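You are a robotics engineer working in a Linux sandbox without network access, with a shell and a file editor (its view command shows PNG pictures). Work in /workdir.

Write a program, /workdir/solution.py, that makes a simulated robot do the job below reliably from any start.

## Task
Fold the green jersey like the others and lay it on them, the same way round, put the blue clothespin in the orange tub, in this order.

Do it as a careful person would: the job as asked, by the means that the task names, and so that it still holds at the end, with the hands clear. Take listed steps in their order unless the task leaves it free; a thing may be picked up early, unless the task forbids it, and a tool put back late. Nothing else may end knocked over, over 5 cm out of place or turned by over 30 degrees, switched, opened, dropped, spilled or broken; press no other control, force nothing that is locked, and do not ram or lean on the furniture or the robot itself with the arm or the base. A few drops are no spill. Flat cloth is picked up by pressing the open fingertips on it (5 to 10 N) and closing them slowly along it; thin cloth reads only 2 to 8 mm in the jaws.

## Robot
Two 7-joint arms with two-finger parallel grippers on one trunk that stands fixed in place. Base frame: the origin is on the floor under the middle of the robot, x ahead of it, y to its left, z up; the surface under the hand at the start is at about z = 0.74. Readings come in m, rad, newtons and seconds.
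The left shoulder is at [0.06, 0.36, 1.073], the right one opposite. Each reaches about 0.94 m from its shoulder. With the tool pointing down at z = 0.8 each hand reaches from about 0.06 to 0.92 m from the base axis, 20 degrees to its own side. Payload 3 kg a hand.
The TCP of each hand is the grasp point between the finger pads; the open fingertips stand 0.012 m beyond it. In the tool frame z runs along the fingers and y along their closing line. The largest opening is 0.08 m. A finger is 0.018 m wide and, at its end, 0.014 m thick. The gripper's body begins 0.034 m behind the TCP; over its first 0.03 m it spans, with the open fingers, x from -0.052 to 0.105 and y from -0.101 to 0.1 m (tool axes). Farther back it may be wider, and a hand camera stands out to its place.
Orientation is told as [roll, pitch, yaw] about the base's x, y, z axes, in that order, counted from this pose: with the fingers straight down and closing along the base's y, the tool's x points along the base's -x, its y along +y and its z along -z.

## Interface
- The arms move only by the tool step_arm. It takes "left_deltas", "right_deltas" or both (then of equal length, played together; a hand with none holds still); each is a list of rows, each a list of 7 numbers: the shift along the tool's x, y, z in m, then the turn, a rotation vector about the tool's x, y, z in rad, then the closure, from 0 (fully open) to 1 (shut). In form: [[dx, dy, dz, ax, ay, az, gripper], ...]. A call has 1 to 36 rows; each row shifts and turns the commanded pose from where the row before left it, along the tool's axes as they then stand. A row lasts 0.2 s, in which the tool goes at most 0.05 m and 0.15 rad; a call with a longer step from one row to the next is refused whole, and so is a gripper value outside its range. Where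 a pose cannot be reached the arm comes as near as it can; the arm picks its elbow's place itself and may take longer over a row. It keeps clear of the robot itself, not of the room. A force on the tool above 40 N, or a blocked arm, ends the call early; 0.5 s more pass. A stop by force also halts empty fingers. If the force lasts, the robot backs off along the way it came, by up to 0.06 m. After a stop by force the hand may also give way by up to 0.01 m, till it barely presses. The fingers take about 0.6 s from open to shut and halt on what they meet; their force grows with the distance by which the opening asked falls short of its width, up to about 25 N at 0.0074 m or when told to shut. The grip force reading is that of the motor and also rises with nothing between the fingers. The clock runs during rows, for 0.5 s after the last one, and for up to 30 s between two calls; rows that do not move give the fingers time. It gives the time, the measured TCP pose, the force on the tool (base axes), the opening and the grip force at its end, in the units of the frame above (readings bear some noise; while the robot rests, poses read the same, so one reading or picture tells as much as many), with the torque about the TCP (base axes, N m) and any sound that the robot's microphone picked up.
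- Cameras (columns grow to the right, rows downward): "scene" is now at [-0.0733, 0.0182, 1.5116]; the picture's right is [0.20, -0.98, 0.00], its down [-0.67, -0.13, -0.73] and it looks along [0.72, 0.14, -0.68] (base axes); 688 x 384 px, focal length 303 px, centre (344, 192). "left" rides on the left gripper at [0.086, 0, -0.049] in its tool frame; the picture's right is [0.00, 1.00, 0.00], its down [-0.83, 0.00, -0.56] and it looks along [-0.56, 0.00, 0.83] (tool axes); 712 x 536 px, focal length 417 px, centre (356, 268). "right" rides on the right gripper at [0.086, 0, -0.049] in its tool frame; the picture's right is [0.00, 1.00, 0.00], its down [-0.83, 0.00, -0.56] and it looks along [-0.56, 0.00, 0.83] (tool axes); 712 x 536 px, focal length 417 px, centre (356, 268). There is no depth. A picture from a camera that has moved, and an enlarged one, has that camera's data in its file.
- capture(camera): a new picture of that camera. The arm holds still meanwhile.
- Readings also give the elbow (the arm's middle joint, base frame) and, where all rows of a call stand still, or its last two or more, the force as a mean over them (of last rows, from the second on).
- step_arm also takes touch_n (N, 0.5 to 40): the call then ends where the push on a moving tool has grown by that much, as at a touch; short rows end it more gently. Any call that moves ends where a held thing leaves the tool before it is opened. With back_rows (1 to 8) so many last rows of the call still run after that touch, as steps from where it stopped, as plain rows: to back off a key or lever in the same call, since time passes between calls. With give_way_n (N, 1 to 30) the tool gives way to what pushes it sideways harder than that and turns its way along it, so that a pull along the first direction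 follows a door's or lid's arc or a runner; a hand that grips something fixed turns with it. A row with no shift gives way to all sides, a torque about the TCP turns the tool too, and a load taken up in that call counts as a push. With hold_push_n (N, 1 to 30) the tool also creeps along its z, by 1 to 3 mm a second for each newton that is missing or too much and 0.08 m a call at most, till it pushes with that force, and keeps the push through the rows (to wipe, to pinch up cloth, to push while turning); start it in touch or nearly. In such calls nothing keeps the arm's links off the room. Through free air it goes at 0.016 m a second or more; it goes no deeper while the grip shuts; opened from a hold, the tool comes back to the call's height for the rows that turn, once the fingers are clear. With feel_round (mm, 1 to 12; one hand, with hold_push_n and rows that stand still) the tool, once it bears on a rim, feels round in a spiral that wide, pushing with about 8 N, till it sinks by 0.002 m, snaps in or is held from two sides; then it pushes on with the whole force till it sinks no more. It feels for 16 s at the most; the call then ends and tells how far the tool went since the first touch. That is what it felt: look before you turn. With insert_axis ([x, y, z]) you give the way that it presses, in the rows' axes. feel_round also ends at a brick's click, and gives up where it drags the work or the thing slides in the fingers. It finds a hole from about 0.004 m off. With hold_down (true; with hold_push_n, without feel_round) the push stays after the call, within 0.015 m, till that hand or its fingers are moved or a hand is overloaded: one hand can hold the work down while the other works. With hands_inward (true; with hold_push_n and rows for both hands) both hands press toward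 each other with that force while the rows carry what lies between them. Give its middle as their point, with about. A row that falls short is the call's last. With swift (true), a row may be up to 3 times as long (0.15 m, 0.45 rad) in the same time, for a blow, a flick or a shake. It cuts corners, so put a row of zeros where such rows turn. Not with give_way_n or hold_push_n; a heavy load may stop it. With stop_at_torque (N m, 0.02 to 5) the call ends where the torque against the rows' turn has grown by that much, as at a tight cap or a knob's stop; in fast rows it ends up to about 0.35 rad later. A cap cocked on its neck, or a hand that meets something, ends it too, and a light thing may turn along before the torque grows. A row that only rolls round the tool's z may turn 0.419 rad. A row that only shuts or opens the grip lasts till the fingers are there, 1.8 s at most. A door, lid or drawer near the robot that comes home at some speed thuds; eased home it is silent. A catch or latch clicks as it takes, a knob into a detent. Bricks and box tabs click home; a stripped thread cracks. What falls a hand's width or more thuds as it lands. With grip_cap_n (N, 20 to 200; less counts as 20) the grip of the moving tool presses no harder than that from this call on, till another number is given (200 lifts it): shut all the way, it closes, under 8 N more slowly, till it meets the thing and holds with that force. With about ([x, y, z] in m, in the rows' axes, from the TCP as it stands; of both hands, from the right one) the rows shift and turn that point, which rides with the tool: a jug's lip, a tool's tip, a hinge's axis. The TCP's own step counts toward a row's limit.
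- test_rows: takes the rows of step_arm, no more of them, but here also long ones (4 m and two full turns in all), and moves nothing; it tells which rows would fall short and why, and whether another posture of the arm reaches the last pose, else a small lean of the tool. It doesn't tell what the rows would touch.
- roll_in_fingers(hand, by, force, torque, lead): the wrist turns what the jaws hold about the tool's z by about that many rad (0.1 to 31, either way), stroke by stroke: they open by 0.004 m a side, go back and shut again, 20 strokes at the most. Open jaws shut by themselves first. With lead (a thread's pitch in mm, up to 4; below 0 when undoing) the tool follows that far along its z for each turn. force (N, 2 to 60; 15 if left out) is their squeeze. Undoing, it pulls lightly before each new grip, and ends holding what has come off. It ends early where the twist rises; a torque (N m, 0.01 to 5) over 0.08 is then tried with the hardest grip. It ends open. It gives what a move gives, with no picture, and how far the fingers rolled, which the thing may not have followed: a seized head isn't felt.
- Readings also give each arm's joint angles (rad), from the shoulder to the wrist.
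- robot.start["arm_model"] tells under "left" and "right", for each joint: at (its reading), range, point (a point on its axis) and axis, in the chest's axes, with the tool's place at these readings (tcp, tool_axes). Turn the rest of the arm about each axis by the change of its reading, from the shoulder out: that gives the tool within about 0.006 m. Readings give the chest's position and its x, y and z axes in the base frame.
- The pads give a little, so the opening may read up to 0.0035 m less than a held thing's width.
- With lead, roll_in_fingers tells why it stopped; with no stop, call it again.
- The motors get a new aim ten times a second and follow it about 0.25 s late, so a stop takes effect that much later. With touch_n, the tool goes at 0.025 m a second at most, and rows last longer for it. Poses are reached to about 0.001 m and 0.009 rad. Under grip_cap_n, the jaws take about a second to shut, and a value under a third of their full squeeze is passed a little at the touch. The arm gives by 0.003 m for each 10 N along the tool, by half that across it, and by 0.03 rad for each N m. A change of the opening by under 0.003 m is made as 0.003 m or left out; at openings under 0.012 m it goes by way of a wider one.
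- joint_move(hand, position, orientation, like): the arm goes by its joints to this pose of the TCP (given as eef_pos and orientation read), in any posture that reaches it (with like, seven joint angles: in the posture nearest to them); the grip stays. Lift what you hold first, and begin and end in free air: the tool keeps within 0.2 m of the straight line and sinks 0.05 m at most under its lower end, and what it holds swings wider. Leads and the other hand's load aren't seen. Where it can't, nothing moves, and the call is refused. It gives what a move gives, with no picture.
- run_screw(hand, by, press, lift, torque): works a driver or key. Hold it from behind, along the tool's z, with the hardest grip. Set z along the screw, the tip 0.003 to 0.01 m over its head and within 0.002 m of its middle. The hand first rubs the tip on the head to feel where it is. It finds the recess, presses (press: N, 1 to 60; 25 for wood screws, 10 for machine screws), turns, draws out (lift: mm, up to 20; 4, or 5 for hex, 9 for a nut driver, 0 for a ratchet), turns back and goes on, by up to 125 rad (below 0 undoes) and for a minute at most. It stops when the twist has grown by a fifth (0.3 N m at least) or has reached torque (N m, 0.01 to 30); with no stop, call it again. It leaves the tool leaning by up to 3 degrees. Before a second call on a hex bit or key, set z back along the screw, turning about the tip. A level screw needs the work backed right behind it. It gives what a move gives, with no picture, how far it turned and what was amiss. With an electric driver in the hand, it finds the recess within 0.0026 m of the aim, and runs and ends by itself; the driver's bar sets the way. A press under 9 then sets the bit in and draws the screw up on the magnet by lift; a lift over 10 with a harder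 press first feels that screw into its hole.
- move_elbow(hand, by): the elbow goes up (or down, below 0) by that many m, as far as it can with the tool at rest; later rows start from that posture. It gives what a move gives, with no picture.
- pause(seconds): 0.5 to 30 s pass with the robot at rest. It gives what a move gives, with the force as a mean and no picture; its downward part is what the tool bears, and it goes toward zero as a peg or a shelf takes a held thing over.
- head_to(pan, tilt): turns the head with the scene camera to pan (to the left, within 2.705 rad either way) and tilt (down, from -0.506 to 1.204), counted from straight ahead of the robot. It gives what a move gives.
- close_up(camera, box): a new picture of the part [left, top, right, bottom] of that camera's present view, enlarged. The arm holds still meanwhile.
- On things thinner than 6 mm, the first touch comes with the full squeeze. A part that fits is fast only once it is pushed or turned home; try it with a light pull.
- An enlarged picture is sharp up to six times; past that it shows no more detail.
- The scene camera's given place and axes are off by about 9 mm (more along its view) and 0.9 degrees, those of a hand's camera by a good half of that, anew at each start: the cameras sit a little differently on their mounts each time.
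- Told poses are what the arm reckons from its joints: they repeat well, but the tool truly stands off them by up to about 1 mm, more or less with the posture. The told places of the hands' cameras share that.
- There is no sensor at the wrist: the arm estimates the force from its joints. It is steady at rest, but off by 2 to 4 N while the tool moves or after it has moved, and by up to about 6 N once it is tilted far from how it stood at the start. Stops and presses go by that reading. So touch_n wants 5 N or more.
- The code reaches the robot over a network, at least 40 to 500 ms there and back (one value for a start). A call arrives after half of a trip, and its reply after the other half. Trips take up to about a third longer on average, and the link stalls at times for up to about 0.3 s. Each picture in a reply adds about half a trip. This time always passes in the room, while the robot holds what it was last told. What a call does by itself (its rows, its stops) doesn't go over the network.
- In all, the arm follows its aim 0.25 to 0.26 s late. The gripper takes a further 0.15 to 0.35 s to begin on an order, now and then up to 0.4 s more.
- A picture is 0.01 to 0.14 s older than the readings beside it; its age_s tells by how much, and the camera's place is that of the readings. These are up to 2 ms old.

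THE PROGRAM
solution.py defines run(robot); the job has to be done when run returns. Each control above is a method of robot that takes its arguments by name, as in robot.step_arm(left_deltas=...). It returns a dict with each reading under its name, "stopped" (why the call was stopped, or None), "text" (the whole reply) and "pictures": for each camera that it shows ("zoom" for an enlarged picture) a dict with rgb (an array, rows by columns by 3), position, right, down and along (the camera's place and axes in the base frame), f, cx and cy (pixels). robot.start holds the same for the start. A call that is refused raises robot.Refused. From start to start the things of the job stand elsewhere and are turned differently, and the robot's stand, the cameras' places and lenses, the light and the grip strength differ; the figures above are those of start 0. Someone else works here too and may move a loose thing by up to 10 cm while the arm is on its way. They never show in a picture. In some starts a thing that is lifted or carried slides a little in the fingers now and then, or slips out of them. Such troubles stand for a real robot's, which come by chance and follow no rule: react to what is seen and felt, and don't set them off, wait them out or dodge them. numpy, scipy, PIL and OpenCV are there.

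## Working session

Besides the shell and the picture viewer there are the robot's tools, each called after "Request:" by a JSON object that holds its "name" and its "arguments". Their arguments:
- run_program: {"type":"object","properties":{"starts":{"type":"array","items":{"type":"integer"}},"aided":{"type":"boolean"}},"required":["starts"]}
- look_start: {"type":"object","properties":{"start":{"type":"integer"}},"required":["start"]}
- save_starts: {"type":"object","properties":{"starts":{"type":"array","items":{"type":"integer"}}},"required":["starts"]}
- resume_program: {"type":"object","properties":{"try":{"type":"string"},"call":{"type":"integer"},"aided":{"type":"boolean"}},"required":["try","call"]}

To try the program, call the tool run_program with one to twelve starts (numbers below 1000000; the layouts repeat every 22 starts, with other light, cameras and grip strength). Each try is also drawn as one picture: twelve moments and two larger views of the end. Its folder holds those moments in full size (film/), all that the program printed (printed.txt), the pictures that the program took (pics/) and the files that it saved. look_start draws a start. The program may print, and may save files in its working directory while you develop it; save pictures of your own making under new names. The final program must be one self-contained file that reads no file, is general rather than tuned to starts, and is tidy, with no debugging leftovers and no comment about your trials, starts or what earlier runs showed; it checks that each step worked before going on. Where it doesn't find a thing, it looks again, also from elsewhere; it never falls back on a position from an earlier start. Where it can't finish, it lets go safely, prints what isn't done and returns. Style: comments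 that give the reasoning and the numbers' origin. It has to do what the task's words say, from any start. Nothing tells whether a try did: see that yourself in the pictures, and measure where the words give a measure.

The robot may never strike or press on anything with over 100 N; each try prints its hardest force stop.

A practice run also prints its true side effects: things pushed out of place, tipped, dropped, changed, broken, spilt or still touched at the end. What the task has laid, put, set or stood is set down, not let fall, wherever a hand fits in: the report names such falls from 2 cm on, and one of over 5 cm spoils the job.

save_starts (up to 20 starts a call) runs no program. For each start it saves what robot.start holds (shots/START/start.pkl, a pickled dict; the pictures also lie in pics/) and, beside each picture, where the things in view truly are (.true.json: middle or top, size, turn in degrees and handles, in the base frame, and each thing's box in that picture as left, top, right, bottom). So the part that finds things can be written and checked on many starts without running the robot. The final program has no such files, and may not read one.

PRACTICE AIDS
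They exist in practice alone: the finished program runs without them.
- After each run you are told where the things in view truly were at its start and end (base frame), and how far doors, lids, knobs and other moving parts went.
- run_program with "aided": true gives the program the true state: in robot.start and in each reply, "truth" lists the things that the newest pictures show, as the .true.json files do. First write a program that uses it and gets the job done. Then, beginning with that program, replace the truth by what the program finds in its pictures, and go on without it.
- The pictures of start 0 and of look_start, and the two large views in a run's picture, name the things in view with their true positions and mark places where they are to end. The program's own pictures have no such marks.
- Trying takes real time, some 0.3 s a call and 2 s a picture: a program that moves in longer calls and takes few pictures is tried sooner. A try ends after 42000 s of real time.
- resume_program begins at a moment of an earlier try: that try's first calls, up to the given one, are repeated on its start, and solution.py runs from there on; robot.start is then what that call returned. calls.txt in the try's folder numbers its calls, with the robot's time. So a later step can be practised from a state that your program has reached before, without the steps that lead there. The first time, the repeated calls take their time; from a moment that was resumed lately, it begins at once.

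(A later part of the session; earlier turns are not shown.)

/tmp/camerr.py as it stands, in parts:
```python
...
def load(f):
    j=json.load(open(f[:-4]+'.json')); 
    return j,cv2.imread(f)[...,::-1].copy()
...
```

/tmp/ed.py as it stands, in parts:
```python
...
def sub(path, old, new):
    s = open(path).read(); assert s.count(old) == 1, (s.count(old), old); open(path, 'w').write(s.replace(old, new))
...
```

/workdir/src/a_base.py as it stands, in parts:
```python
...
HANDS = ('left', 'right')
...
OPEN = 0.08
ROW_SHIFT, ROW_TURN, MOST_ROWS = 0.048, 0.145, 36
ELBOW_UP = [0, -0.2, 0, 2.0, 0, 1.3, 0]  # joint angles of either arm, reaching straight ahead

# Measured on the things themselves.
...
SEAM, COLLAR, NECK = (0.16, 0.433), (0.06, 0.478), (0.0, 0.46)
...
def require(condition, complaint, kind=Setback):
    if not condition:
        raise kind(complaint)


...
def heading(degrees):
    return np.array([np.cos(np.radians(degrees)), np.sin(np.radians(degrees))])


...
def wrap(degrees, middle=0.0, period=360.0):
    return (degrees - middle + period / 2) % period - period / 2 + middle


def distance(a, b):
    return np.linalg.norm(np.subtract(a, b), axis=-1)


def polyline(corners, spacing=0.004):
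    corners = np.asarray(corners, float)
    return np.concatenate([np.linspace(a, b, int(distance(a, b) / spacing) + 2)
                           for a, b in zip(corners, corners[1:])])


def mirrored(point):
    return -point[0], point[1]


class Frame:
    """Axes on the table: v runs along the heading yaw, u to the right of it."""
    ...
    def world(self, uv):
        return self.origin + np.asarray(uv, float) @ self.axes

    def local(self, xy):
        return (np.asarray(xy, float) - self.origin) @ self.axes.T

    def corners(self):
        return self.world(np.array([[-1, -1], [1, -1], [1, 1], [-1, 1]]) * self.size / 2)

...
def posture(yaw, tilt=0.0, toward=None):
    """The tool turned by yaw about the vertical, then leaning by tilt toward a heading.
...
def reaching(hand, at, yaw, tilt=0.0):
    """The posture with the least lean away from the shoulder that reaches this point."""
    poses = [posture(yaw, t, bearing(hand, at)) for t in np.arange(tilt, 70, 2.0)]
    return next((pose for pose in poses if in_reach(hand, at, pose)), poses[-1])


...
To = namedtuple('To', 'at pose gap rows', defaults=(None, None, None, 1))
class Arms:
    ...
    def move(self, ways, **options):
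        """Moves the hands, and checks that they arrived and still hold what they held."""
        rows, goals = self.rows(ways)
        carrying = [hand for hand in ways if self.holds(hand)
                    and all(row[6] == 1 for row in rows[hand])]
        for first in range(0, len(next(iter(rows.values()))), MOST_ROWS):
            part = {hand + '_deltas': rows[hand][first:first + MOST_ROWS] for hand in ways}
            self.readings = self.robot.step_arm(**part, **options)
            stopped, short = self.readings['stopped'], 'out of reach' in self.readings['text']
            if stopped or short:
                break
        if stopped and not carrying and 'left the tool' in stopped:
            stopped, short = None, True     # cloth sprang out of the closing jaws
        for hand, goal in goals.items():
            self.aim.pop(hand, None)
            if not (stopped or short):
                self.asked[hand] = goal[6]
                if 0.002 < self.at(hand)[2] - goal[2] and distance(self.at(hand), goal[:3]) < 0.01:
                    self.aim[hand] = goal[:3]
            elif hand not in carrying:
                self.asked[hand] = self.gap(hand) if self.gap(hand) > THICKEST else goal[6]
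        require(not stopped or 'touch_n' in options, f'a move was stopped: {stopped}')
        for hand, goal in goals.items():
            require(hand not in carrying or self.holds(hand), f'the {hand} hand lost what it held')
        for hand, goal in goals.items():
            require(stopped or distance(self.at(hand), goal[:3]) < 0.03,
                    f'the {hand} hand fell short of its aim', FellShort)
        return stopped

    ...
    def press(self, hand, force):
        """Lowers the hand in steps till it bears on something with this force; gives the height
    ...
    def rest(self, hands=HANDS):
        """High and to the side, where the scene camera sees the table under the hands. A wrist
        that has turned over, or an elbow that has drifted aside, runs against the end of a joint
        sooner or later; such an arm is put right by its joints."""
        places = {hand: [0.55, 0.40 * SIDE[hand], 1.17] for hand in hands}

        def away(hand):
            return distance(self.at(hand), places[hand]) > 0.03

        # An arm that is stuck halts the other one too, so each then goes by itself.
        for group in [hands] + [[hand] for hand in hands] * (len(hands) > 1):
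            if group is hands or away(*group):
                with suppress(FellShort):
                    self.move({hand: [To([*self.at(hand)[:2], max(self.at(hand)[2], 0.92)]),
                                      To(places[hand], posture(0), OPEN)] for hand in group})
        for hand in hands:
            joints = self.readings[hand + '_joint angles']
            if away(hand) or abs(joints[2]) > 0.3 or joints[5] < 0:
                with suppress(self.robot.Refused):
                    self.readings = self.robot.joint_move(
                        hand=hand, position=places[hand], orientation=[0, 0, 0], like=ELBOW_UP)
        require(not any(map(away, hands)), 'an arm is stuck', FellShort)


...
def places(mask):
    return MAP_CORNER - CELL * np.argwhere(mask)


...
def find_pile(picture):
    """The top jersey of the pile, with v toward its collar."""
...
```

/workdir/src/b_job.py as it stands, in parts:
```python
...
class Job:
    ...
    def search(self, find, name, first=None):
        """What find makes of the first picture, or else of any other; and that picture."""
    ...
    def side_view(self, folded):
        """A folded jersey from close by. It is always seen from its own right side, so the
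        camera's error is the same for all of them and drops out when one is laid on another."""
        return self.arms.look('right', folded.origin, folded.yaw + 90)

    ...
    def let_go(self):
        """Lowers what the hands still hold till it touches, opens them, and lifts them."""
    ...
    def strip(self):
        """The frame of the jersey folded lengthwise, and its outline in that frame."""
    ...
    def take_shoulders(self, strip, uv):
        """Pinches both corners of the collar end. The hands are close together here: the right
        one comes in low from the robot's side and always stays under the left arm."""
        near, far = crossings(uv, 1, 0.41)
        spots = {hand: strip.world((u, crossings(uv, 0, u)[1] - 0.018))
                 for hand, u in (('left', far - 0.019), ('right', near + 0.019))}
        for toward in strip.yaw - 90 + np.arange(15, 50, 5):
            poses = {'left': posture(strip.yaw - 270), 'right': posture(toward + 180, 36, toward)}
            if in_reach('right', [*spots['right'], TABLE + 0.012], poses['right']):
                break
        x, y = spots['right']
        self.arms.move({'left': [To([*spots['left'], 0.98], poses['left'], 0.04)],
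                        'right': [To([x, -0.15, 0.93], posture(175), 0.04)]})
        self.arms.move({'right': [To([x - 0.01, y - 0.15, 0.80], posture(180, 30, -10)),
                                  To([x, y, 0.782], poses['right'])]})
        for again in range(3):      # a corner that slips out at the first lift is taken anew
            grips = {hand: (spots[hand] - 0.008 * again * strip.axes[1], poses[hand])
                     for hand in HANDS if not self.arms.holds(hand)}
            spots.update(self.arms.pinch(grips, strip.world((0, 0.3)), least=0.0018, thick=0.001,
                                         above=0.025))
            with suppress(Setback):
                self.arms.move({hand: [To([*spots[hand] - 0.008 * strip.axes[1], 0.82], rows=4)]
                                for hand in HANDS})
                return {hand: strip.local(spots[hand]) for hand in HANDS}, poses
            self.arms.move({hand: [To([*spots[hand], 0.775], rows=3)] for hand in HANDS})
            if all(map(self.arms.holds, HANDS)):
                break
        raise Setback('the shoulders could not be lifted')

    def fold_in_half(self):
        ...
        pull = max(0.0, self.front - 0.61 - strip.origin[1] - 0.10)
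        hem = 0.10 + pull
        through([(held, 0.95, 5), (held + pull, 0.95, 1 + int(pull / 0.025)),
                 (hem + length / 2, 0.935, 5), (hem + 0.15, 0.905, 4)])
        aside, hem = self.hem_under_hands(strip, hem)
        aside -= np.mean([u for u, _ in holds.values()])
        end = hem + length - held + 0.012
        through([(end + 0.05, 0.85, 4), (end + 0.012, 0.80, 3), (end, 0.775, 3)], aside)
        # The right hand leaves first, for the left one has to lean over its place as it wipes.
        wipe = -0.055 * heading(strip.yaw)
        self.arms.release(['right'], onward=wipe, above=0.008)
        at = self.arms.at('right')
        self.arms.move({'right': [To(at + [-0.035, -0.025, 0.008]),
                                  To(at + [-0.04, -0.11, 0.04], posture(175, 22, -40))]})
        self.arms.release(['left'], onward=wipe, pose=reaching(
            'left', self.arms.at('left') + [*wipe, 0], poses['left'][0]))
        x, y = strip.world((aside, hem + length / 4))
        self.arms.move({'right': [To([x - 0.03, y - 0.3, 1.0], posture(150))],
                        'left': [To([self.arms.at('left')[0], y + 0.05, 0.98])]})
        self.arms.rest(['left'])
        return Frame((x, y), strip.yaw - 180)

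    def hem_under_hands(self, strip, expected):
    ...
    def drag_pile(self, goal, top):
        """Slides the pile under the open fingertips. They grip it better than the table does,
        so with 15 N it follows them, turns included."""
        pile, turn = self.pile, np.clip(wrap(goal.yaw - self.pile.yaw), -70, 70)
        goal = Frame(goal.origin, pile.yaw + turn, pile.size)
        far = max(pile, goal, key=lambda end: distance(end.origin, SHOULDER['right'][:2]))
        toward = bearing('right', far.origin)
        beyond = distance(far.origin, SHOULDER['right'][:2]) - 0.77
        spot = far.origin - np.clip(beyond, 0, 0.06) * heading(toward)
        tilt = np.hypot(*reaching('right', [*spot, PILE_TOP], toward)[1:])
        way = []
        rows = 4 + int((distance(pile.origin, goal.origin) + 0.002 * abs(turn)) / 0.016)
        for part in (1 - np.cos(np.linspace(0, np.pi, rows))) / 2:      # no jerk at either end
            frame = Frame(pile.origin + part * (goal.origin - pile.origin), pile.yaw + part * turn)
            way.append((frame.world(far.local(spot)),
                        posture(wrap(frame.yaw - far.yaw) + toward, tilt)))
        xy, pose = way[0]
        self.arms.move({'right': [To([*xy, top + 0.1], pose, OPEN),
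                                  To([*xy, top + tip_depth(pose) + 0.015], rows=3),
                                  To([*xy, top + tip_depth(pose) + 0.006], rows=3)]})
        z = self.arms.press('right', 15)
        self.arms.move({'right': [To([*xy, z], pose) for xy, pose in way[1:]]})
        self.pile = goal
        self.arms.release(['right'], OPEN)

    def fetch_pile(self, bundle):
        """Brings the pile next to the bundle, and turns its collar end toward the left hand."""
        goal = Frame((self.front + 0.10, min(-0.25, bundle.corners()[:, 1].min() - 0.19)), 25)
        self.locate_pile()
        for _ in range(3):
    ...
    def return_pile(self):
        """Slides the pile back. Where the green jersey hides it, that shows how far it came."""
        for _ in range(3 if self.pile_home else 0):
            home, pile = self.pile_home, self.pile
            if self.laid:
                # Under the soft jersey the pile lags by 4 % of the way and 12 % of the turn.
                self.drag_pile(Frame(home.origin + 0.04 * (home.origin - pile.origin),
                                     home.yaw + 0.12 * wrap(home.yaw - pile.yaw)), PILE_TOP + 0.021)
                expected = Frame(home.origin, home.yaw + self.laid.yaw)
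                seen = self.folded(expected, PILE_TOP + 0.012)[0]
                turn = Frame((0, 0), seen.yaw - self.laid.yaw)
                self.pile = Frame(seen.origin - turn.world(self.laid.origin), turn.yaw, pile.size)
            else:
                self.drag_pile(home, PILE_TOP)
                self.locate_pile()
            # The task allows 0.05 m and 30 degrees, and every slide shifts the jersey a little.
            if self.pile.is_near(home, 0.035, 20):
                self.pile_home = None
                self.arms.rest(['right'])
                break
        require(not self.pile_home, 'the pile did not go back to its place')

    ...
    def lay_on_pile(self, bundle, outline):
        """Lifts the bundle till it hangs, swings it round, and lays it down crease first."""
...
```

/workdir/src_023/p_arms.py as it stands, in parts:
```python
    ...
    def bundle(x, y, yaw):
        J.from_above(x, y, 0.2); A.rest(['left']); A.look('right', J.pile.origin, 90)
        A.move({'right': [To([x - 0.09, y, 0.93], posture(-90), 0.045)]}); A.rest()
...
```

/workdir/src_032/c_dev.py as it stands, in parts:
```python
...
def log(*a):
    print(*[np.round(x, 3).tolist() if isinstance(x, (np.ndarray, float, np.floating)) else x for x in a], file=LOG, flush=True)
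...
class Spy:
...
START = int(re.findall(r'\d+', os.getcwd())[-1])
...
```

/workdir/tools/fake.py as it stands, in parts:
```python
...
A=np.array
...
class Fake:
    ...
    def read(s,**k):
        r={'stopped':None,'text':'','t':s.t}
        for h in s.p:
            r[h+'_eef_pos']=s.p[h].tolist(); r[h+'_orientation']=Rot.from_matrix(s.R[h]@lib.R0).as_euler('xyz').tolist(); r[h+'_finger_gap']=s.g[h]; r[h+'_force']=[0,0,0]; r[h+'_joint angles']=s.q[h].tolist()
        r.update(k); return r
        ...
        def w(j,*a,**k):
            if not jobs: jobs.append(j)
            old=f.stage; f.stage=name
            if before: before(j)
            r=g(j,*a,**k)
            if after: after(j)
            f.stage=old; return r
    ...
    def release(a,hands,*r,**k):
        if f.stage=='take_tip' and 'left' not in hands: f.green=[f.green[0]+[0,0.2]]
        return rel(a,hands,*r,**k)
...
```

```bash
cd /workdir; for s in 211 255; do grep -B2 "SETBACK" runs/033_start$s/log.txt | cut -c1-700 | sed 's/F\[[^]]*\]//g'; done; echo; grep -h "^#" runs/033_start13/log.txt | sed -n 1,32p | python3 -c "
import sys,re
for l in sys.stdin:
    m=re.search(r'r n\d+ (\[[^]]*\]).*?q(\[[^]]*\])',l)
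    print(l.split()[1], l.split()[2] if 'joint' in l else '', m.groups() if m else '')
"; echo; for f in runs/026*/log.txt runs/027*/log.txt; do grep -h "from_above/pictures_from\|take_shoulders\|fold_in_half/through\|fold_in_half/release" $f | python3 -c "
import sys,re,ast
L=[l for l in sys.stdin]
i=[k for k,l in enumerate(L) if 'fold_in_half/take_shoulders' in l]
if i:
    out=[]
    for l in L[i[0]-3:i[0]+10]:
        m=re.search(r'r n\d+ (\[[^]]*\]).*?q(\[[^]]*\])',l)
        if m and 'pinch' not in l: q=ast.literal_eval(m.group(2)); out.append('(%.1f %.1f %.1f)'%(q[2],q[4],q[5]))
    print(' '.join(out))
"; done
```

```text
#23 fold_variant/through   real 6 t 62.5 | l n10 [0.7807, -0.0187, 0.787]  gap 0.0 q[0.3, 1.2, 0.3, 0.9, -0.4, 0.9, -2.5] | r n10 [0.6287, -0.0177, 0.7875]  gap 0.0 q[0.8, 0.7, -0.3, 1.9, -1.2, 0.2, -1.4]
#24 fold_variant/release   real 5 t 64.0 | r n5 [0.6291, -0.0349, 0.7874]  gap 0.03 q[0.8, 0.7, -0.3, 1.9, -1.1, 0.3, -1.5] !! None ['right hand out of reach, approached as far as the arm can: row 2 (row 2: the arm would meet the other arm; short by 0.01 m and 0.035 rad)']
SETBACK the right hand fell short of its aim
--
#76 fold_variant/through   real 5 t 213.0 | l n10 [0.7799, -0.0185, 0.7877]  gap 0.0 q[0.3, 1.2, 0.3, 0.9, -0.4, 0.9, -2.5] | r n10 [0.629, -0.0172, 0.7866]  gap 0.0 q[0.6, 0.7, -0.0, 1.9, -1.4, 0.4, -1.3]
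#77 fold_variant/release   real 5 t 214.5 | r n5 [0.6285, -0.0342, 0.7873]  gap 0.03 q[0.5, 0.7, -0.0, 1.9, -1.3, 0.4, -1.4] !! None ['right hand out of reach, approached as far as the arm can: row 2 (row 2: the arm would meet the other arm; short by 0.011 m and 0.052 rad)']
SETBACK the right hand fell short of its aim
#81 _run_code/fold_variant   real 4 t 217.5 | r n4 [0.5621, -0.1758, 0.8353]  gap 0.03 q[0.3, 0.4, 0.1, 2.2, -0.8, 0.6, -2.0]
#82 fold_variant/release   real 7 t 220.1 | l n5 [0.7743, -0.0676, 0.7892]  gap 0.03 q[0.1, 1.4, 0.9, 0.9, -1.2, 0.9, -2.3] !! None ['left hand out of reach, approached as far as the arm can: row 3 (row 3: the arm would meet the other arm; short by 0.008 m and 0.035 rad)']
SETBACK the left hand fell short of its aim

_run_code/rest  ('[0.5497, -0.3994, 1.1813]', '[-0.1, -0.2, 0.0, 2.0, 0.0, 1.3, -0.1]')
from_above/pictures_from  ('[0.6403, -0.2454, 1.0621]', '[0.1, 0.1, 0.1, 1.9, -0.0, 1.1, -1.4]')
fold_variant/take_shoulders  ('[0.5432, -0.15, 0.9418]', '[0.1, 0.1, 0.3, 2.3, -0.1, 0.7, -2.6]')
fold_variant/take_shoulders  ('[0.5439, 0.2108, 0.7923]', '[0.8, 0.9, 0.0, 1.6, -1.2, 0.4, -1.5]')
take_shoulders/pinch  ('[0.5447, 0.2115, 0.7673]', '[0.8, 0.9, 0.0, 1.5, -1.2, 0.4, -1.4]')
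take_shoulders/pinch  ('[0.544, 0.212, 0.7667]', '[0.8, 0.9, 0.0, 1.5, -1.2, 0.4, -1.4]')
fold_variant/take_shoulders  ('[0.5436, 0.2035, 0.8318]', '[0.8, 0.8, 0.1, 1.6, -1.2, 0.4, -1.5]')
fold_variant/through  ('[0.5441, 0.0508, 0.9177]', '[0.8, 0.4, 0.0, 2.1, -1.3, 0.6, -1.3]')
fold_variant/through  ('[0.5442, -0.0678, 0.7872]', '[0.7, 0.5, -0.2, 2.2, -1.7, 0.3, -1.0]')
fold_variant/release  ('[0.5443, -0.1224, 0.7952]', '[0.6, 0.5, -0.2, 2.2, -1.9, 0.3, -0.9]')
_run_code/fold_variant  ('[0.5035, -0.2317, 0.836]', '[0.5, 0.2, -0.2, 2.5, -1.0, 0.3, -1.8]')
fold_variant/release  
_run_code/fold_variant  ('[0.5955, -0.285, 1.0128]', '[0.3, 0.0, -0.1, 2.2, 0.0, 0.9, -2.5]')
_run_code/rest  ('[0.5484, -0.3996, 1.1814]', '[0.0, -0.2, -0.1, 2.0, -0.0, 1.3, -0.1]')
from_above/pictures_from  ('[0.6401, -0.2454, 1.0617]', '[0.2, 0.1, 0.0, 1.9, 0.0, 1.1, -1.4]')
fold_variant/take_shoulders  ('[0.5443, -0.1495, 0.9408]', '[0.2, 0.1, 0.2, 2.3, -0.0, 0.7, -2.6]')
fold_variant/take_shoulders  ('[0.5446, 0.2121, 0.7955]', '[1.0, 0.9, -0.2, 1.6, -1.0, 0.3, -1.6]')
take_shoulders/pinch  ('[0.5449, 0.2115, 0.7668]', '[1.0, 1.0, -0.2, 1.6, -1.0, 0.3, -1.5]')
take_shoulders/pinch  ('[0.5449, 0.2114, 0.7669]', '[1.0, 1.0, -0.2, 1.6, -1.0, 0.3, -1.5]')
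fold_variant/take_shoulders  ('[0.5437, 0.2042, 0.8318]', '[1.0, 0.8, -0.1, 1.7, -1.0, 0.3, -1.6]')
fold_variant/through  ('[0.5454, 0.0504, 0.9177]', '[1.0, 0.4, -0.2, 2.1, -1.2, 0.5, -1.4]')
fold_variant/through  ('[0.5436, -0.0678, 0.7872]', '[0.9, 0.6, -0.4, 2.2, -1.6, 0.2, -0.9]')
fold_variant/release  ('[0.5442, -0.1225, 0.7947]', '[0.8, 0.5, -0.3, 2.3, -1.3, 0.2, -1.4]')
_run_code/fold_variant  ('[0.5027, -0.2327, 0.8348]', '[0.3, 0.2, -0.0, 2.6, -0.7, 0.3, -2.1]')
fold_variant/release  
_run_code/fold_variant  ('[0.5945, -0.2843, 1.0123]', '[0.1, 0.0, 0.1, 2.2, -0.0, 0.9, -2.5]')
_run_code/rest  ('[0.5509, -0.4, 1.1813]', '[-0.1, -0.2, 0.0, 2.0, 0.0, 1.3, -0.1]')
from_above/pictures_from  ('[0.6412, -0.2458, 1.0628]', '[0.1, 0.1, 0.1, 1.9, -0.0, 1.1, -1.4]')
fold_variant/take_shoulders  ('[0.5436, -0.1497, 0.9417]', '[0.1, 0.1, 0.3, 2.3, -0.1, 0.7, -2.6]')
fold_variant/take_shoulders  ('[0.5441, 0.2122, 0.7942]', '[0.9, 0.9, 0.0, 1.6, -1.2, 0.4, -1.5]')
take_shoulders/pinch  ('[0.5452, 0.2117, 0.7669]', '[0.9, 0.9, -0.0, 1.5, -1.2, 0.3, -1.4]')
take_shoulders/pinch  ('[0.545, 0.2117, 0.7669]', '[0.9, 0.9, -0.0, 1.5, -1.2, 0.3, -1.4]')

(-0.4 0.1 1.1) (-0.2 0.0 0.7) (-0.3 -0.4 0.4) (-0.3 -0.4 0.4) (-0.7 -0.7 0.4) (-0.7 -0.7 0.1) (-0.9 -0.8 -0.1)
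(-0.1 0.0 1.1) (0.1 -0.0 0.7) (-0.3 -0.8 0.2) (-0.3 -0.8 0.2) (-0.4 -1.1 0.5) (-0.6 -1.2 0.1) (-0.8 -1.4 -0.0)
(-0.4 0.1 1.1) (-0.1 0.0 0.7) (-0.4 -0.5 0.2) (-0.4 -0.5 0.2) (-0.8 -0.8 0.3) (-0.8 -0.9 -0.1) (-1.0 -0.9 -0.2)
(-0.1 0.0 1.1) (-0.0 0.0 0.7) (-0.4 -0.8 0.1) (-0.4 -0.8 0.2) (-0.5 -1.0 0.4) (-0.7 -1.2 0.0) (-1.0 -1.4 -0.2)
(-0.3 0.1 1.1) (-0.0 0.0 0.7) (-0.4 -0.7 0.2) (-0.4 -0.6 0.2) (-0.6 -0.9 0.4) (-0.8 -1.0 -0.0) (-1.0 -1.1 -0.2)
(-0.3 0.1 1.1) (-0.1 0.0 0.7) (-0.4 -0.6 0.2) (-0.4 -0.6 0.2) (-0.7 -0.9 0.4) (-0.8 -1.0 -0.0) (-1.0 -1.0 -0.2)
(-0.2 0.0 1.1) (-0.0 0.0 0.8) (-0.3 -0.5 0.5) (-0.3 -0.5 0.5) (-0.7 -0.8 0.4) (-0.8 -0.9 -0.0) (-0.9 -0.9 -0.2)
(-0.3 0.0 1.1) (-0.1 0.0 0.7) (-0.6 -0.7 -0.1) (-0.6 -0.8 -0.0) (-0.7 -0.9 0.4) (-0.9 -1.0 -0.1) (-1.1 -1.0 -0.3)
(-0.1 0.1 1.1) (0.1 -0.1 0.8) (-0.2 -0.7 0.3) (-0.2 -0.7 0.3) (-0.4 -0.9 0.5) (-0.5 -1.0 0.2) (-0.7 -1.1 0.0)
(-0.1 0.0 1.1) (0.1 -0.0 0.7) (-0.3 -0.9 0.2) (-0.3 -0.9 0.2) (-0.4 -1.1 0.5) (-0.6 -1.3 0.1) (-0.8 -1.6 0.0)
(-0.3 0.1 1.1) (-0.0 0.0 0.8) (-0.5 -0.6 -0.0) (-0.5 -0.6 -0.0) (-0.4 -0.7 0.1) (-0.7 -0.7 0.0) (-0.8 -0.7 -0.1)
(-0.1 0.0 1.1) (0.0 -0.0 0.7) (-0.2 -0.6 0.5) (-0.2 -0.6 0.5)
(-0.2 0.0 1.1) (0.1 -0.0 0.7) (-0.3 -0.8 0.2) (-0.3 -0.8 0.2) (-0.5 -1.0 0.4) (-0.7 -1.3 0.1) (-0.9 -1.6 -0.1)
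(0.1 -0.0 1.1) (0.3 -0.1 0.7) (-0.1 -1.2 0.3) (-0.1 -1.1 0.3) (-0.2 -1.2 0.5) (-0.3 -1.5 0.3) (-0.4 -1.7 0.2)
(-0.1 0.0 1.1) (0.1 -0.0 0.7) (-0.2 -0.9 0.2) (-0.3 -0.9 0.2) (-0.4 -1.1 0.5) (-0.5 -1.4 0.2) (-0.6 -1.7 0.1)
```

```bash
cd /workdir; cat runs/032_start432/printed.txt; sed -n 95,150p runs/032_start432/calls.txt | tr '\n' ';' | sed 's/step_arm/m/g'; ls runs/032_start432/pics | grep png | sed -n 28,60p | tr '\n' ' '; ls runs/032_start432/film
```

```text
Attempt 1 at the fold: a move was stopped: stopped in row 5 (right hand): the force on the tool passed its limit at 40 N (the readings are from after the stop); the commanded pose is now the measured one.
Attempt 2 at the fold: the right hand fell short of its aim.
Attempt 3 at the fold: cuff and hem corner are in the wrong hands.
95 171.6 s m;96 176.6 s m;97 179.3 s m;98 183.4 s m;99 186.0 s m;100 186.0 s capture;101 186.2 s capture;102 189.2 s m;103 191.7 s m;104 194.1 s m;105 201.3 s m;106 202.7 s m;107 207.6 s m;108 207.7 s capture;109 211.1 s m;110 213.1 s m;111 214.6 s m;112 216.6 s m;113 218.2 s m;114 223.4 s m;115 225.0 s joint_move;116 229.4 s m;117 229.5 s capture;118 233.7 s m;119 233.8 s capture;120 238.3 s m;121 239.2 s m;122 240.2 s m;123 241.2 s m;124 242.2 s m;125 243.2 s m;126 244.1 s m;127 245.6 s m;128 246.8 s m;129 249.8 s m;130 251.6 s joint_move;131 254.3 s m;132 254.3 s capture;133 258.4 s m;134 258.5 s capture;135 260.9 s m;136 267.7 s m;137 275.4 s m;138 277.7 s m;139 279.3 s m;140 280.9 s m;141 286.1 s m;142 287.1 s m;143 288.3 s m;144 289.3 s m;145 290.3 s m;146 291.3 s m;147 292.2 s m;148 293.4 s m;149 294.8 s m;150 298.2 s m;083_left.png 092_left.png 093_right.png 095_left.png 096_right.png 099_left.png 100_right.png 102_left.png 103_right.png 113_left.png 114_right.png 123_left.png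 124_right.png 133_right.png 143_right.png 145_right.png 160_right.png 162_right.png 181_right.png 186_zoom.png 188_left.png 194_right.png 195_scene.png 196_zoom.png 198_right.png 199_scene.png 200_zoom.png 204_right.png 205_scene.png 206_zoom.png 208_right.png 209_scene.png 210_zoom.png 00_0s.png
01_76s.png
02_145s.png
03_334s.png
04_409s.png
05_533s.png
06_709s.png
07_743s.png
08_825s.png
09_862s.png
10_1013s.png
11_1142s.png
```

```bash
cd /workdir; P=runs/032_start432/pics; python3 tools/mont.py /tmp/m3.png 3 0.55 $P/143_right.png $P/145_right.png $P/160_right.png $P/162_right.png $P/181_right.png $P/186_zoom.png; python3 - <<'E'
import json,numpy as np,cv2
exec(open('/workdir/src/a_base.py').read())
for n in ('008','145','160','162','181'):
    try: j=json.load(open(f'/workdir/runs/032_start432/pics/{n}_right.json'))
    except Exception as e: print(n,e); continue
    p=dict(rgb=cv2.imread(f'/workdir/runs/032_start432/pics/{n}_right.png')[...,::-1].copy(), **{k:np.array(j[k]) if isinstance(j[k],list) else j[k] for k in j})
    try:
        f=find_pile(p); print(n, np.round(p['position'],3), f and (np.round(f.origin,3), round(f.yaw,1), f.size))
    except Exception as e: print(n, j.keys(), e)
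E
```

```text
008 [ 0.631 -0.539  1.1  ] (array([ 0.775, -0.598]), -7.1, array([0.2010608 , 0.22285531]))
145 [ 0.755 -0.774  1.1  ] (array([ 0.785, -0.611]), -8.2, array([0.19960056, 0.22570952]))
160 [ 0.755 -0.776  1.104] (array([ 0.783, -0.61 ]), -8.3, array([0.19912375, 0.22584545]))
162 [0.489 0.081 1.099] None
181 [ 0.756 -0.776  1.102] (array([ 0.782, -0.609]), -7.8, array([0.19875608, 0.22648018]))
```

View /tmp/m3.png

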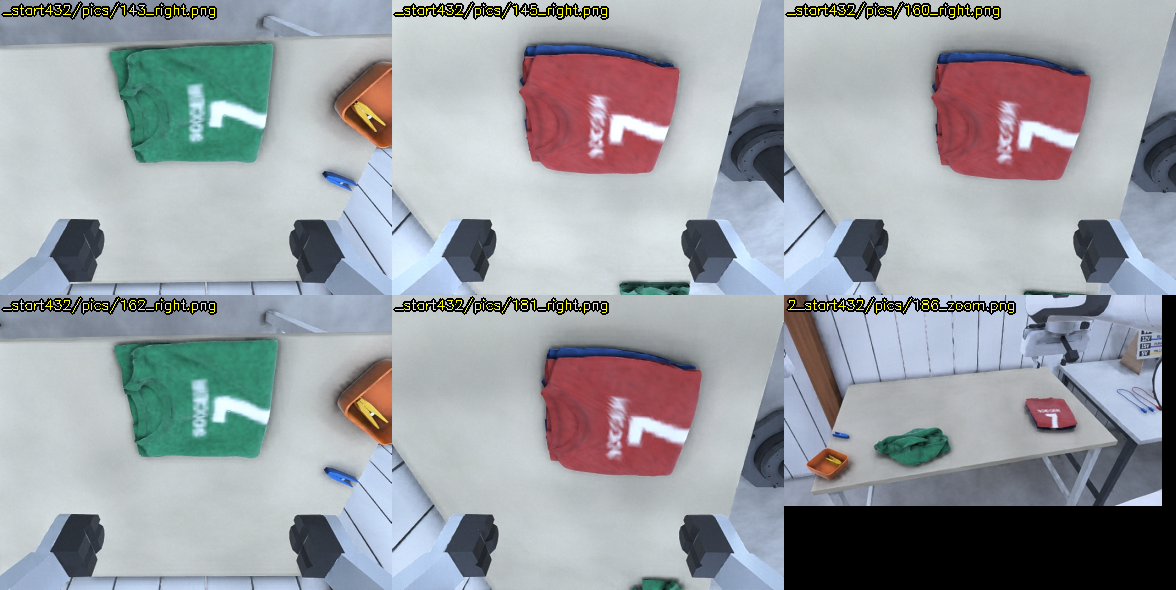

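```bash
cd /workdir; sed -n '/def press/,/def wipe/p' src/a_base.py; for f in runs/026*/log.txt runs/027*/log.txt; do grep -h "drag_pile" $f | python3 -c "
import sys,re,ast
out=[]
for l in sys.stdin:
    m=re.search(r'r n(\d+) (\[[^]]*\]) F(\[[^]]*\])',l)
    if not m: continue
    p,F=ast.literal_eval(m.group(2)),ast.literal_eval(m.group(3))
    if 'release' in l: out.append('\n     ')
    elif 'press' in l: out.append('%.0f'%F[2])
    else: out.append('[n%s z%.3f F%.0f,%.0f,%.0f]'%(m.group(1),p[2],*F))
if out: print('$f'[9:17],' '.join(out).rstrip())
"; done; for d in runs/032_start*; do python3 - $d <<'E'
import sys,re
L=[l.split() for l in open(sys.argv[1]+'/calls.txt')]
t=[float(l[1]) for l in L]; k=[l[3] for l in L]; out=[]
for i in range(2,len(L)-3):
    if k[i]=='capture' and k[i+1]=='step_arm' and t[i+1]-t[i]>2.5:
        j=i+2
        while j<len(L) and k[j]=='step_arm' and t[j]-t[j-1]<1.45 and abs((t[j]-t[j-1])-(t[i+2]-t[i+1]))<0.3: j+=1
        if j-i-2>=3: out.append(j-i-2)
print(sys.argv[1][-3:],out, end='; ')
E
done
```

```text
    def press(self, hand, force):
        """Lowers the hand in steps till it bears on something with this force; gives the height
        at which it is then aimed. Arm and fingertips give 0.001 m for about 2.3 N."""
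        free, aim = self.readings[hand + '_force'][2], self.at(hand)
        for _ in range(16):
            missing = force - (self.readings[hand + '_force'][2] - free)
            if missing < 2:
                return aim[2]
            self.aim[hand], aim = aim, aim - [0, 0, min(0.004, missing / 2300)]
            self.move({hand: [To(aim, rows=2)]})
            self.aim[hand] = aim
        raise Setback('there is nothing under the hand')

    def wipe(self, strokes, gap, pose=None):
start374 [n19 z0.799 F-0,1,-0] 0 0 4 11 12 13 [n14 z0.787 F6,1,15] 
      [n19 z0.820 F-0,1,-1] -0 1 2 4 8 12 13 [n15 z0.802 F-8,1,13]
start376 [n15 z0.798 F0,0,1] 1 1 5 10 15 [n22 z0.787 F4,-3,16] 
      [n15 z0.821 F-0,0,1] 2 2 2 5 10 15 [n23 z0.802 F-6,5,16]
start378 [n18 z0.797 F0,0,-0] 0 6 8 12 14 [n16 z0.788 F6,-4,14] 
      [n18 z0.821 F-0,-1,1] 1 -1 0 3 8 15 [n17 z0.803 F-2,2,10]
start380 [n18 z0.800 F2,-0,0] 0 1 5 10 14 [n23 z0.788 F5,-6,16] 
      [n17 z0.819 F0,1,-1] 0 0 1 4 11 12 14 [n24 z0.803 F-0,3,8]
start381 [n21 z0.799 F-0,1,-0] -2 1 5 12 14 [n20 z0.788 F1,-4,13] 
      [n20 z0.821 F0,1,-0] -1 -1 -2 2 7 12 12 14 [n20 z0.800 F-1,5,8]
start383 [n20 z0.797 F-0,-0,-0] -0 3 7 11 14 [n17 z0.787 F3,-5,14] 
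      [n20 z0.821 F-1,-1,1] 1 0 0 2 6 13 18 [n17 z0.801 F-4,3,10]
start385 [n15 z0.799 F-0,-1,1] 2 2 5 10 14 15 [n23 z0.788 F8,-1,18] 
      [n15 z0.820 F1,-1,0] 1 2 3 5 10 14 [n23 z0.803 F-1,-1,10]
start387 [n10 z0.799 F-2,-2,-0] -0 4 6 11 12 14 [n36 z0.789 F3,-7,16] [n5 z0.788 F2,-6,16] 
      [n17 z0.821 F-1,-2,-1] 0 -0 -0 2 5 15 [n36 z0.801 F-3,3,11] [n7 z0.802 F-3,2,8]
start388 [n19 z0.798 F1,0,2] 1 3 7 13 15 17 [n30 z0.788 F3,-5,19] 
      [n18 z0.820 F0,-0,2] 2 1 2 5 9 13 17 [n31 z0.805 F0,3,8]
start389 [n22 z0.798 F-0,1,2] 1 3 8 13 16 [n24 z0.787 F2,-8,17] 
      [n23 z0.821 F-2,1,0] 1 1 1 3 6 12 14 [n25 z0.801 F-1,4,10]
start394 [n10 z0.799 F-0,-0,-2] -2 4 5 9 11 13 [n36 z0.788 F2,-4,13] [n1 z0.788 F2,-5,13] 
      [n18 z0.820 F1,-1,-2] -2 -2 -1 0 4 10 13 [n36 z0.802 F0,4,10] [n2 z0.802 F-2,6,12]
start412 [n17 z0.799 F2,-1,1] 0 3 8 14 14 [n24 z0.789 F5,-6,15]
418 [6, 6]; 420 []; 422 [5, 6]; 424 []; 425 []; 427 [5, 7]; 429 [6, 6]; 431 [5, 7]; 432 [6, 5, 6, 6]; 434 []; 436 [5, 7]; 438 [5, 7]; 
```

```bash
cd /workdir; python3 - <<'E'
exec(open('/workdir/tools/ed.py').read())
sub(A, '''ELBOW_UP = [0, -0.2, 0, 2.0, 0, 1.3, 0]  # joint angles of either arm, reaching straight ahead
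''', '''# Joint angles: of either arm reaching straight ahead; of the right one with its hand turned round.
ELBOW_UP = [0, -0.2, 0, 2.0, 0, 1.3, 0]
ELBOW_OUT = [-0.1, 0.1, 0.5, 2.3, -0.1, 0.7, -2.6]
''')
sub(A, '''                with suppress(self.robot.Refused):
                    self.readings = self.robot.joint_move(
                        hand=hand, position=places[hand], orientation=[0, 0, 0], like=ELBOW_UP)
        require(not any(map(away, hands)), 'an arm is stuck', FellShort)
''', '''                self.by_joints(hand, places[hand], 0, ELBOW_UP)
        require(not any(map(away, hands)), 'an arm is stuck', FellShort)

    def by_joints(self, hand, at, yaw, like):
        """Brings the upright hand to a place, with the joints as near as may be to these."""
        with suppress(self.robot.Refused):
            self.readings = self.robot.joint_move(hand=hand, position=list(map(float, at)),
                                                  orientation=[0, 0, np.radians(yaw)], like=like)
''')
sub(B, '''                        'right': [To([x, -0.15, 0.93], posture(175), 0.04)]})
''', '''                        'right': [To([x, -0.15, 0.93], posture(175), 0.04)]})
        # With the elbow inward the leaning hand would come in line with the forearm at the end of
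        # the fold, where the wrist turns over.
        self.arms.by_joints('right', [x, -0.15, 0.93], 175, ELBOW_OUT)
''')
sub(B, '''        # The right hand leaves first, for the left one has to lean over its place as it wipes.
        wipe = -0.055 * heading(strip.yaw)
        self.arms.release(['right'], onward=wipe, above=0.008)
        at = self.arms.at('right')
        self.arms.move({'right': [To(at + [-0.035, -0.025, 0.008]),
                                  To(at + [-0.04, -0.11, 0.04], posture(175, 22, -40))]})
        self.arms.release(['left'], onward=wipe, pose=reaching(
            'left', self.arms.at('left') + [*wipe, 0], poses['left'][0]))
        x, y = strip.world((aside, hem + length / 4))
        self.arms.move({'right': [To([x - 0.03, y - 0.3, 1.0], posture(150))],
                        'left': [To([self.arms.at('left')[0], y + 0.05, 0.98])]})
        self.arms.rest(['left'])
        return Frame((x, y), strip.yaw - 180)
''', '''        bundle = Frame(strip.world((aside, hem + length / 4)), strip.yaw - 180)
        try:
            self.leave(bundle, poses['left'][0])
        except FellShort:       # the fold is made all the same
            self.let_go()
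            self.arms.rest()
        return bundle

    def leave(self, bundle, left_yaw):
        """The right hand leaves first, for the left one has to lean over its place as it wipes."""
        wipe = 0.055 * bundle.axes[1]
        self.arms.release(['right'], onward=wipe, above=0.008)
        at = self.arms.at('right')
        self.arms.move({'right': [To(at + [-0.035, -0.025, 0.008]),
                                  To(at + [-0.04, -0.11, 0.04], posture(175, 22, -40))]})
        self.arms.release(['left'], onward=wipe,
                          pose=reaching('left', self.arms.at('left') + [*wipe, 0], left_yaw))
        x, y = bundle.origin
        self.arms.move({'right': [To([x - 0.03, y - 0.3, 1.0], posture(150))],
                        'left': [To([self.arms.at('left')[0], y + 0.05, 0.98])]})
        self.arms.rest(['left'])
''')
sub(B, '''        way = []
        rows = 4 + int((distance(pile.origin, goal.origin) + 0.002 * abs(turn)) / 0.016)
        for part in (1 - np.cos(np.linspace(0, np.pi, rows))) / 2:      # no jerk at either end
            frame = Frame(pile.origin + part * (goal.origin - pile.origin), pile.yaw + part * turn)
            way.append((frame.world(far.local(spot)),
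                        posture(wrap(frame.yaw - far.yaw) + toward, tilt)))
        xy, pose = way[0]
''', '''        rows = 4 + int((distance(pile.origin, goal.origin) + 0.002 * abs(turn)) / 0.016)
        parts = (1 - np.cos(np.linspace(0, np.pi, rows))) / 2       # no jerk at either end
        frames = [Frame(pile.origin + part * (goal.origin - pile.origin), pile.yaw + part * turn,
                        pile.size) for part in parts]
        way = [(frame.world(far.local(spot)), posture(wrap(frame.yaw - far.yaw) + toward, tilt))
               for frame in frames]
        xy, pose = way[0]
''')
sub(B, '''        z = self.arms.press('right', 15)
        self.arms.move({'right': [To([*xy, z], pose) for xy, pose in way[1:]]})
        self.pile = goal
        self.arms.release(['right'], OPEN)
''', '''        try:
            z = self.arms.press('right', 15)
            self.arms.move({'right': [To([*xy, z], pose) for xy, pose in way[1:]]})
            self.pile = goal
        except Setback:         # the pile came as far as the hand did; the caller looks and goes on
            self.pile = frames[np.argmin(distance([xy for xy, _ in way],
                                                  self.arms.at('right')[:2]))]
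        self.arms.release(['right'], OPEN)
''')
sub(B, '''                expected = Frame(home.origin, home.yaw + self.laid.yaw)
''', '''                expected = Frame(self.pile.origin, self.pile.yaw + self.laid.yaw)
''')
E
cat > src/p_wrist.py <<'E'

UP = [0.006]
def run(robot):
    spy = Spy(robot); J = Job(spy); A = J.arms
    rows, at = A.rows, A.at
    def lifted(ways):
        A.at = at
        r, now = rows({h: [w if w.at is None else w._replace(at=np.add(w.at, [0, 0, UP[0]])) for w in W] for h, W in ways.items()})
        A.at = low
        for g in now.values(): g[2] -= UP[0]
        return r, now
    low = lambda h: at(h) - [0, 0, UP[0]]
    A.rows, A.at = lifted, low
    A.holds = lambda h: A.asked[h] == 0
    A.gap = lambda h: max(0.006, A.readings[h + '_finger_gap'])
    jm = spy.joint_move
    def joint_move(**k):
        r = jm(**dict(k, position=list(np.add(k['position'], [0, 0, UP[0]])))); log('JOINTS', k['hand'], np.round(r[k['hand'] + '_joint angles'], 2).tolist()); return r
    spy.joint_move = joint_move
    front, hem, width, wander, yaw = CASES[(START - 13) // 22 % 12]
    log('CASE', front, hem, width, wander, yaw)
    J.front, J.hem, J.width, J.attempt = front, hem, width, 1
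    A.rest(); A.picture = lambda *a: None
    st = Frame((front + 0.012 + 0.103, hem), 90 + yaw); w = width / 2
    O = polyline([[w, 0], [w, .46], COLLAR, NECK, mirrored(COLLAR), [-w, .46], [-w, 0], [w, 0]], 0.002)
    J.cloth = lambda *a: (st.world(O), None)
    J.hem_under_hands = lambda s, e: (wander, e - 0.005)
    J.locate_pile = lambda: J.side_view(J.pile)
    A.press = lambda h, f: A.at(h)[2]
    for q3 in WHICH[(START - 13) // 22 % 12]:
        ELBOW_OUT[0], ELBOW_OUT[2] = 0.4 - q3, q3
        log('RESULT q3', q3)
        try:
            b = J.fold_in_half(); b.size = np.array([width + 0.005, 0.235])
            J.side_view(b)
            if q3 == 0.5:
                UP[0] = 0.07
                J.pile = Frame((0.79, -0.6), -10, np.array([0.205, 0.23]))
                J.fetch_pile(b)
                J.lay_on_pile(b, polyline([*b.corners(), b.corners()[0]], 0.002))
        except Setback:
            log('RESULT FAILED')
            with suppress(Setback): A.move({h: [To(gap=0.04)] for h in HANDS}); A.part()
        with suppress(Setback):
            A.rest()
        UP[0] = 0.006
    if START == 13: raise RuntimeError('dry run only')
WHICH = [[0.5, 0.1, -0.1], [0.5, 0.05, 0.7], [0.5, 0.0, 0.3], [0.5, 0.15, -0.05], [0.5, 0.7, 0.3], [0.5, 0.7, 0.3], [0.5, 0.7, 0.3]]
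CASES = [(0.51, -0.24, 0.2, 0, 0), (0.51, -0.30, 0.2, -0.02, 0), (0.51, -0.32, 0.206, 0.015, 3), (0.505, -0.24, 0.2, -0.01, -3), (0.51, -0.12, 0.19, 0.02, 0), (0.56, -0.32, 0.19, 0.03, 0), (0.56, -0.32, 0.21, 0.0, -3)]
E
./make.sh; python3 tools/fake.py 0 14 | grep -v parked | cut -c1-200 | head; ./make.sh c_dev.py p_wrist.py
```

```text
1662 /workdir/solution.py
== 0 t 323 hem -0.098 front 0.509 ends [-0.59  0.69] pile [ 0.794 -0.264] 21 tub off 0.005 pin [-0.011 -0.002]
== 14 t 318 hem -0.240 front 0.558 ends [-0.84  0.43] pile [ 0.791 -0.615] -12 tub off 0.000 pin [-0.011  0.002]
1776 /workdir/solution.py
```

Request:
{"name": "run_program", "arguments": {"starts": [13,35,57,79,101,123,145], "aided": true}}

```text
start 13: the program crashed; ended at 218 s after 68 calls; force stops 0; side effects: none; picture: runs/034_start13/film.png
truly, at the start (base frame, m): green soccer jersey middle [0.737, -0.436, 0.766], its own corners (two of the hem, then the upper outer ends) [[0.693, -0.476, 0.746], [0.702, -0.424, 0.742], [0.757, -0.464, 0.741], [0.686, -0.299, 0.747]], the middle of its top edge [0.761, -0.386, 0.742], 20% lying open; blue clothespin middle [0.722, -0.023, 0.748], turned -95.0 degrees; pin tub top [0.66, -0.169, 0.744], turned -82.0 degrees; orange tub middle [0.66, -0.169, 0.76], turned -82.0 degrees; yellow clothespin middle [0.683, -0.165, 0.752], turned -86.0 degrees
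truly, at the end (base frame, m): green soccer jersey middle [0.737, -0.436, 0.766], its own corners (two of the hem, then the upper outer ends) [[0.693, -0.476, 0.746], [0.702, -0.424, 0.742], [0.757, -0.464, 0.741], [0.686, -0.299, 0.747]], the middle of its top edge [0.761, -0.386, 0.742], 20% lying open; blue clothespin middle [0.722, -0.023, 0.748], turned -95.0 degrees; pin tub top [0.646, -0.21, 0.744], turned -96.0 degrees
Traceback (most recent call last):
  File "solution.py", line 1774, in run
    if START == 13: raise RuntimeError('dry run only')
                    ^^^^^^^^^^^^^^^^^^^^^^^^^^^^^^^^^^
RuntimeError: dry run only

start 35: the program ran to its end; ended at 196 s after 65 calls; force stops 0; side effects: none; picture: runs/034_start35/film.png
truly, at the start (base frame, m): green soccer jersey middle [0.737, -0.436, 0.766], its own corners (two of the hem, then the upper outer ends) [[0.693, -0.476, 0.746], [0.702, -0.424, 0.742], [0.757, -0.464, 0.741], [0.686, -0.299, 0.747]], the middle of its top edge [0.761, -0.386, 0.742], 20% lying open; blue clothespin middle [0.722, -0.023, 0.748], turned -95.0 degrees; pin tub top [0.66, -0.169, 0.744], turned -82.0 degrees; orange tub middle [0.66, -0.169, 0.76], turned -82.0 degrees; yellow clothespin middle [0.683, -0.165, 0.752], turned -86.0 degrees
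truly, at the end (base frame, m): green soccer jersey middle [0.737, -0.436, 0.766], its own corners (two of the hem, then the upper outer ends) [[0.693, -0.476, 0.746], [0.702, -0.424, 0.742], [0.757, -0.464, 0.741], [0.686, -0.299, 0.747]], the middle of its top edge [0.761, -0.386, 0.742], 20% lying open; blue clothespin middle [0.722, -0.023, 0.748], turned -95.0 degrees; pin tub top [0.648, -0.213, 0.744], turned -93.0 degrees

start 57: the program ran to its end; ended at 200 s after 67 calls; force stops 0; side effects: none; picture: runs/034_start57/film.png
truly, at the start (base frame, m): green soccer jersey middle [0.737, -0.436, 0.766], its own corners (two of the hem, then the upper outer ends) [[0.693, -0.476, 0.746], [0.702, -0.424, 0.742], [0.757, -0.464, 0.741], [0.686, -0.299, 0.747]], the middle of its top edge [0.761, -0.386, 0.742], 20% lying open; blue clothespin middle [0.722, -0.023, 0.748], turned -95.0 degrees; pin tub top [0.66, -0.169, 0.744], turned -82.0 degrees
truly, at the end (base frame, m): green soccer jersey middle [0.737, -0.436, 0.766], its own corners (two of the hem, then the upper outer ends) [[0.693, -0.476, 0.746], [0.702, -0.424, 0.742], [0.757, -0.464, 0.741], [0.686, -0.299, 0.747]], the middle of its top edge [0.761, -0.386, 0.742], 20% lying open; blue clothespin middle [0.722, -0.023, 0.748], turned -95.0 degrees; pin tub top [0.657, -0.171, 0.744], turned -82.0 degrees

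start 79: the program ran to its end; ended at 211 s after 73 calls; force stops 0; side effects: pin tub was pushed out of place; picture: runs/034_start79/film.png
truly, at the start (base frame, m): green soccer jersey middle [0.737, -0.436, 0.766], its own corners (two of the hem, then the upper outer ends) [[0.693, -0.476, 0.746], [0.702, -0.424, 0.742], [0.757, -0.464, 0.741], [0.686, -0.299, 0.747]], the middle of its top edge [0.761, -0.386, 0.742], 20% lying open; blue clothespin middle [0.722, -0.023, 0.748], turned -95.0 degrees; pin tub top [0.66, -0.169, 0.744], turned -82.0 degrees; orange tub middle [0.66, -0.169, 0.76], turned -82.0 degrees; yellow clothespin middle [0.683, -0.165, 0.752], turned -86.0 degrees
truly, at the end (base frame, m): green soccer jersey middle [0.737, -0.436, 0.766], its own corners (two of the hem, then the upper outer ends) [[0.693, -0.476, 0.746], [0.702, -0.424, 0.742], [0.757, -0.464, 0.741], [0.686, -0.299, 0.747]], the middle of its top edge [0.761, -0.386, 0.742], 20% lying open; blue clothespin middle [0.722, -0.023, 0.748], turned -95.0 degrees; pin tub top [0.642, -0.22, 0.744], turned -96.0 degrees

start 101: the program ran to its end; ended at 201 s after 67 calls; force stops 0; side effects: none; picture: runs/034_start101/film.png
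truly, at the start (base frame, m): green soccer jersey middle [0.737, -0.436, 0.766], its own corners (two of the hem, then the upper outer ends) [[0.693, -0.476, 0.746], [0.702, -0.424, 0.742], [0.757, -0.464, 0.741], [0.686, -0.299, 0.747]], the middle of its top edge [0.761, -0.386, 0.742], 20% lying open; blue clothespin middle [0.722, -0.023, 0.748], turned -95.0 degrees; pin tub top [0.66, -0.169, 0.744], turned -82.0 degrees; orange tub middle [0.66, -0.169, 0.76], turned -82.0 degrees; yellow clothespin middle [0.683, -0.165, 0.752], turned -86.0 degrees
truly, at the end (base frame, m): green soccer jersey middle [0.737, -0.436, 0.766], its own corners (two of the hem, then the upper outer ends) [[0.693, -0.476, 0.746], [0.702, -0.424, 0.742], [0.757, -0.464, 0.741], [0.686, -0.299, 0.747]], the middle of its top edge [0.761, -0.386, 0.742], 20% lying open; blue clothespin middle [0.722, -0.023, 0.748], turned -95.0 degrees; pin tub top [0.66, -0.169, 0.744], turned -82.0 degrees

start 123: the program ran to its end; ended at 216 s after 68 calls; force stops 0; side effects: none; picture: runs/034_start123/film.png
truly, at the start (base frame, m): green soccer jersey middle [0.737, -0.436, 0.766], its own corners (two of the hem, then the upper outer ends) [[0.693, -0.476, 0.746], [0.702, -0.424, 0.742], [0.757, -0.464, 0.741], [0.686, -0.299, 0.747]], the middle of its top edge [0.761, -0.386, 0.742], 20% lying open; blue clothespin middle [0.722, -0.023, 0.748], turned -95.0 degrees; pin tub top [0.66, -0.169, 0.744], turned -82.0 degrees
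truly, at the end (base frame, m): green soccer jersey middle [0.737, -0.436, 0.766], its own corners (two of the hem, then the upper outer ends) [[0.693, -0.476, 0.746], [0.702, -0.424, 0.742], [0.757, -0.464, 0.741], [0.686, -0.299, 0.747]], the middle of its top edge [0.761, -0.386, 0.742], 20% lying open; blue clothespin middle [0.672, 0.007, 0.748], turned -94.0 degrees; pin tub top [0.659, -0.171, 0.744], turned -80.0 degrees

start 145: the program ran to its end; ended at 209 s after 70 calls; force stops 0; side effects: none; picture: runs/034_start145/film.png
truly, at the start (base frame, m): green soccer jersey middle [0.737, -0.436, 0.766], its own corners (two of the hem, then the upper outer ends) [[0.693, -0.476, 0.746], [0.702, -0.424, 0.742], [0.757, -0.464, 0.741], [0.686, -0.299, 0.747]], the middle of its top edge [0.761, -0.386, 0.742], 20% lying open; blue clothespin middle [0.722, -0.023, 0.748], turned -95.0 degrees; pin tub top [0.66, -0.169, 0.744], turned -82.0 degrees; orange tub middle [0.66, -0.169, 0.76], turned -82.0 degrees; yellow clothespin middle [0.683, -0.165, 0.752], turned -86.0 degrees
truly, at the end (base frame, m): green soccer jersey middle [0.737, -0.436, 0.766], its own corners (two of the hem, then the upper outer ends) [[0.693, -0.476, 0.746], [0.702, -0.424, 0.742], [0.757, -0.464, 0.741], [0.686, -0.299, 0.747]], the middle of its top edge [0.761, -0.386, 0.742], 20% lying open; blue clothespin middle [0.722, -0.023, 0.748], turned -95.0 degrees; pin tub top [0.66, -0.169, 0.744], turned -82.0 degrees
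```

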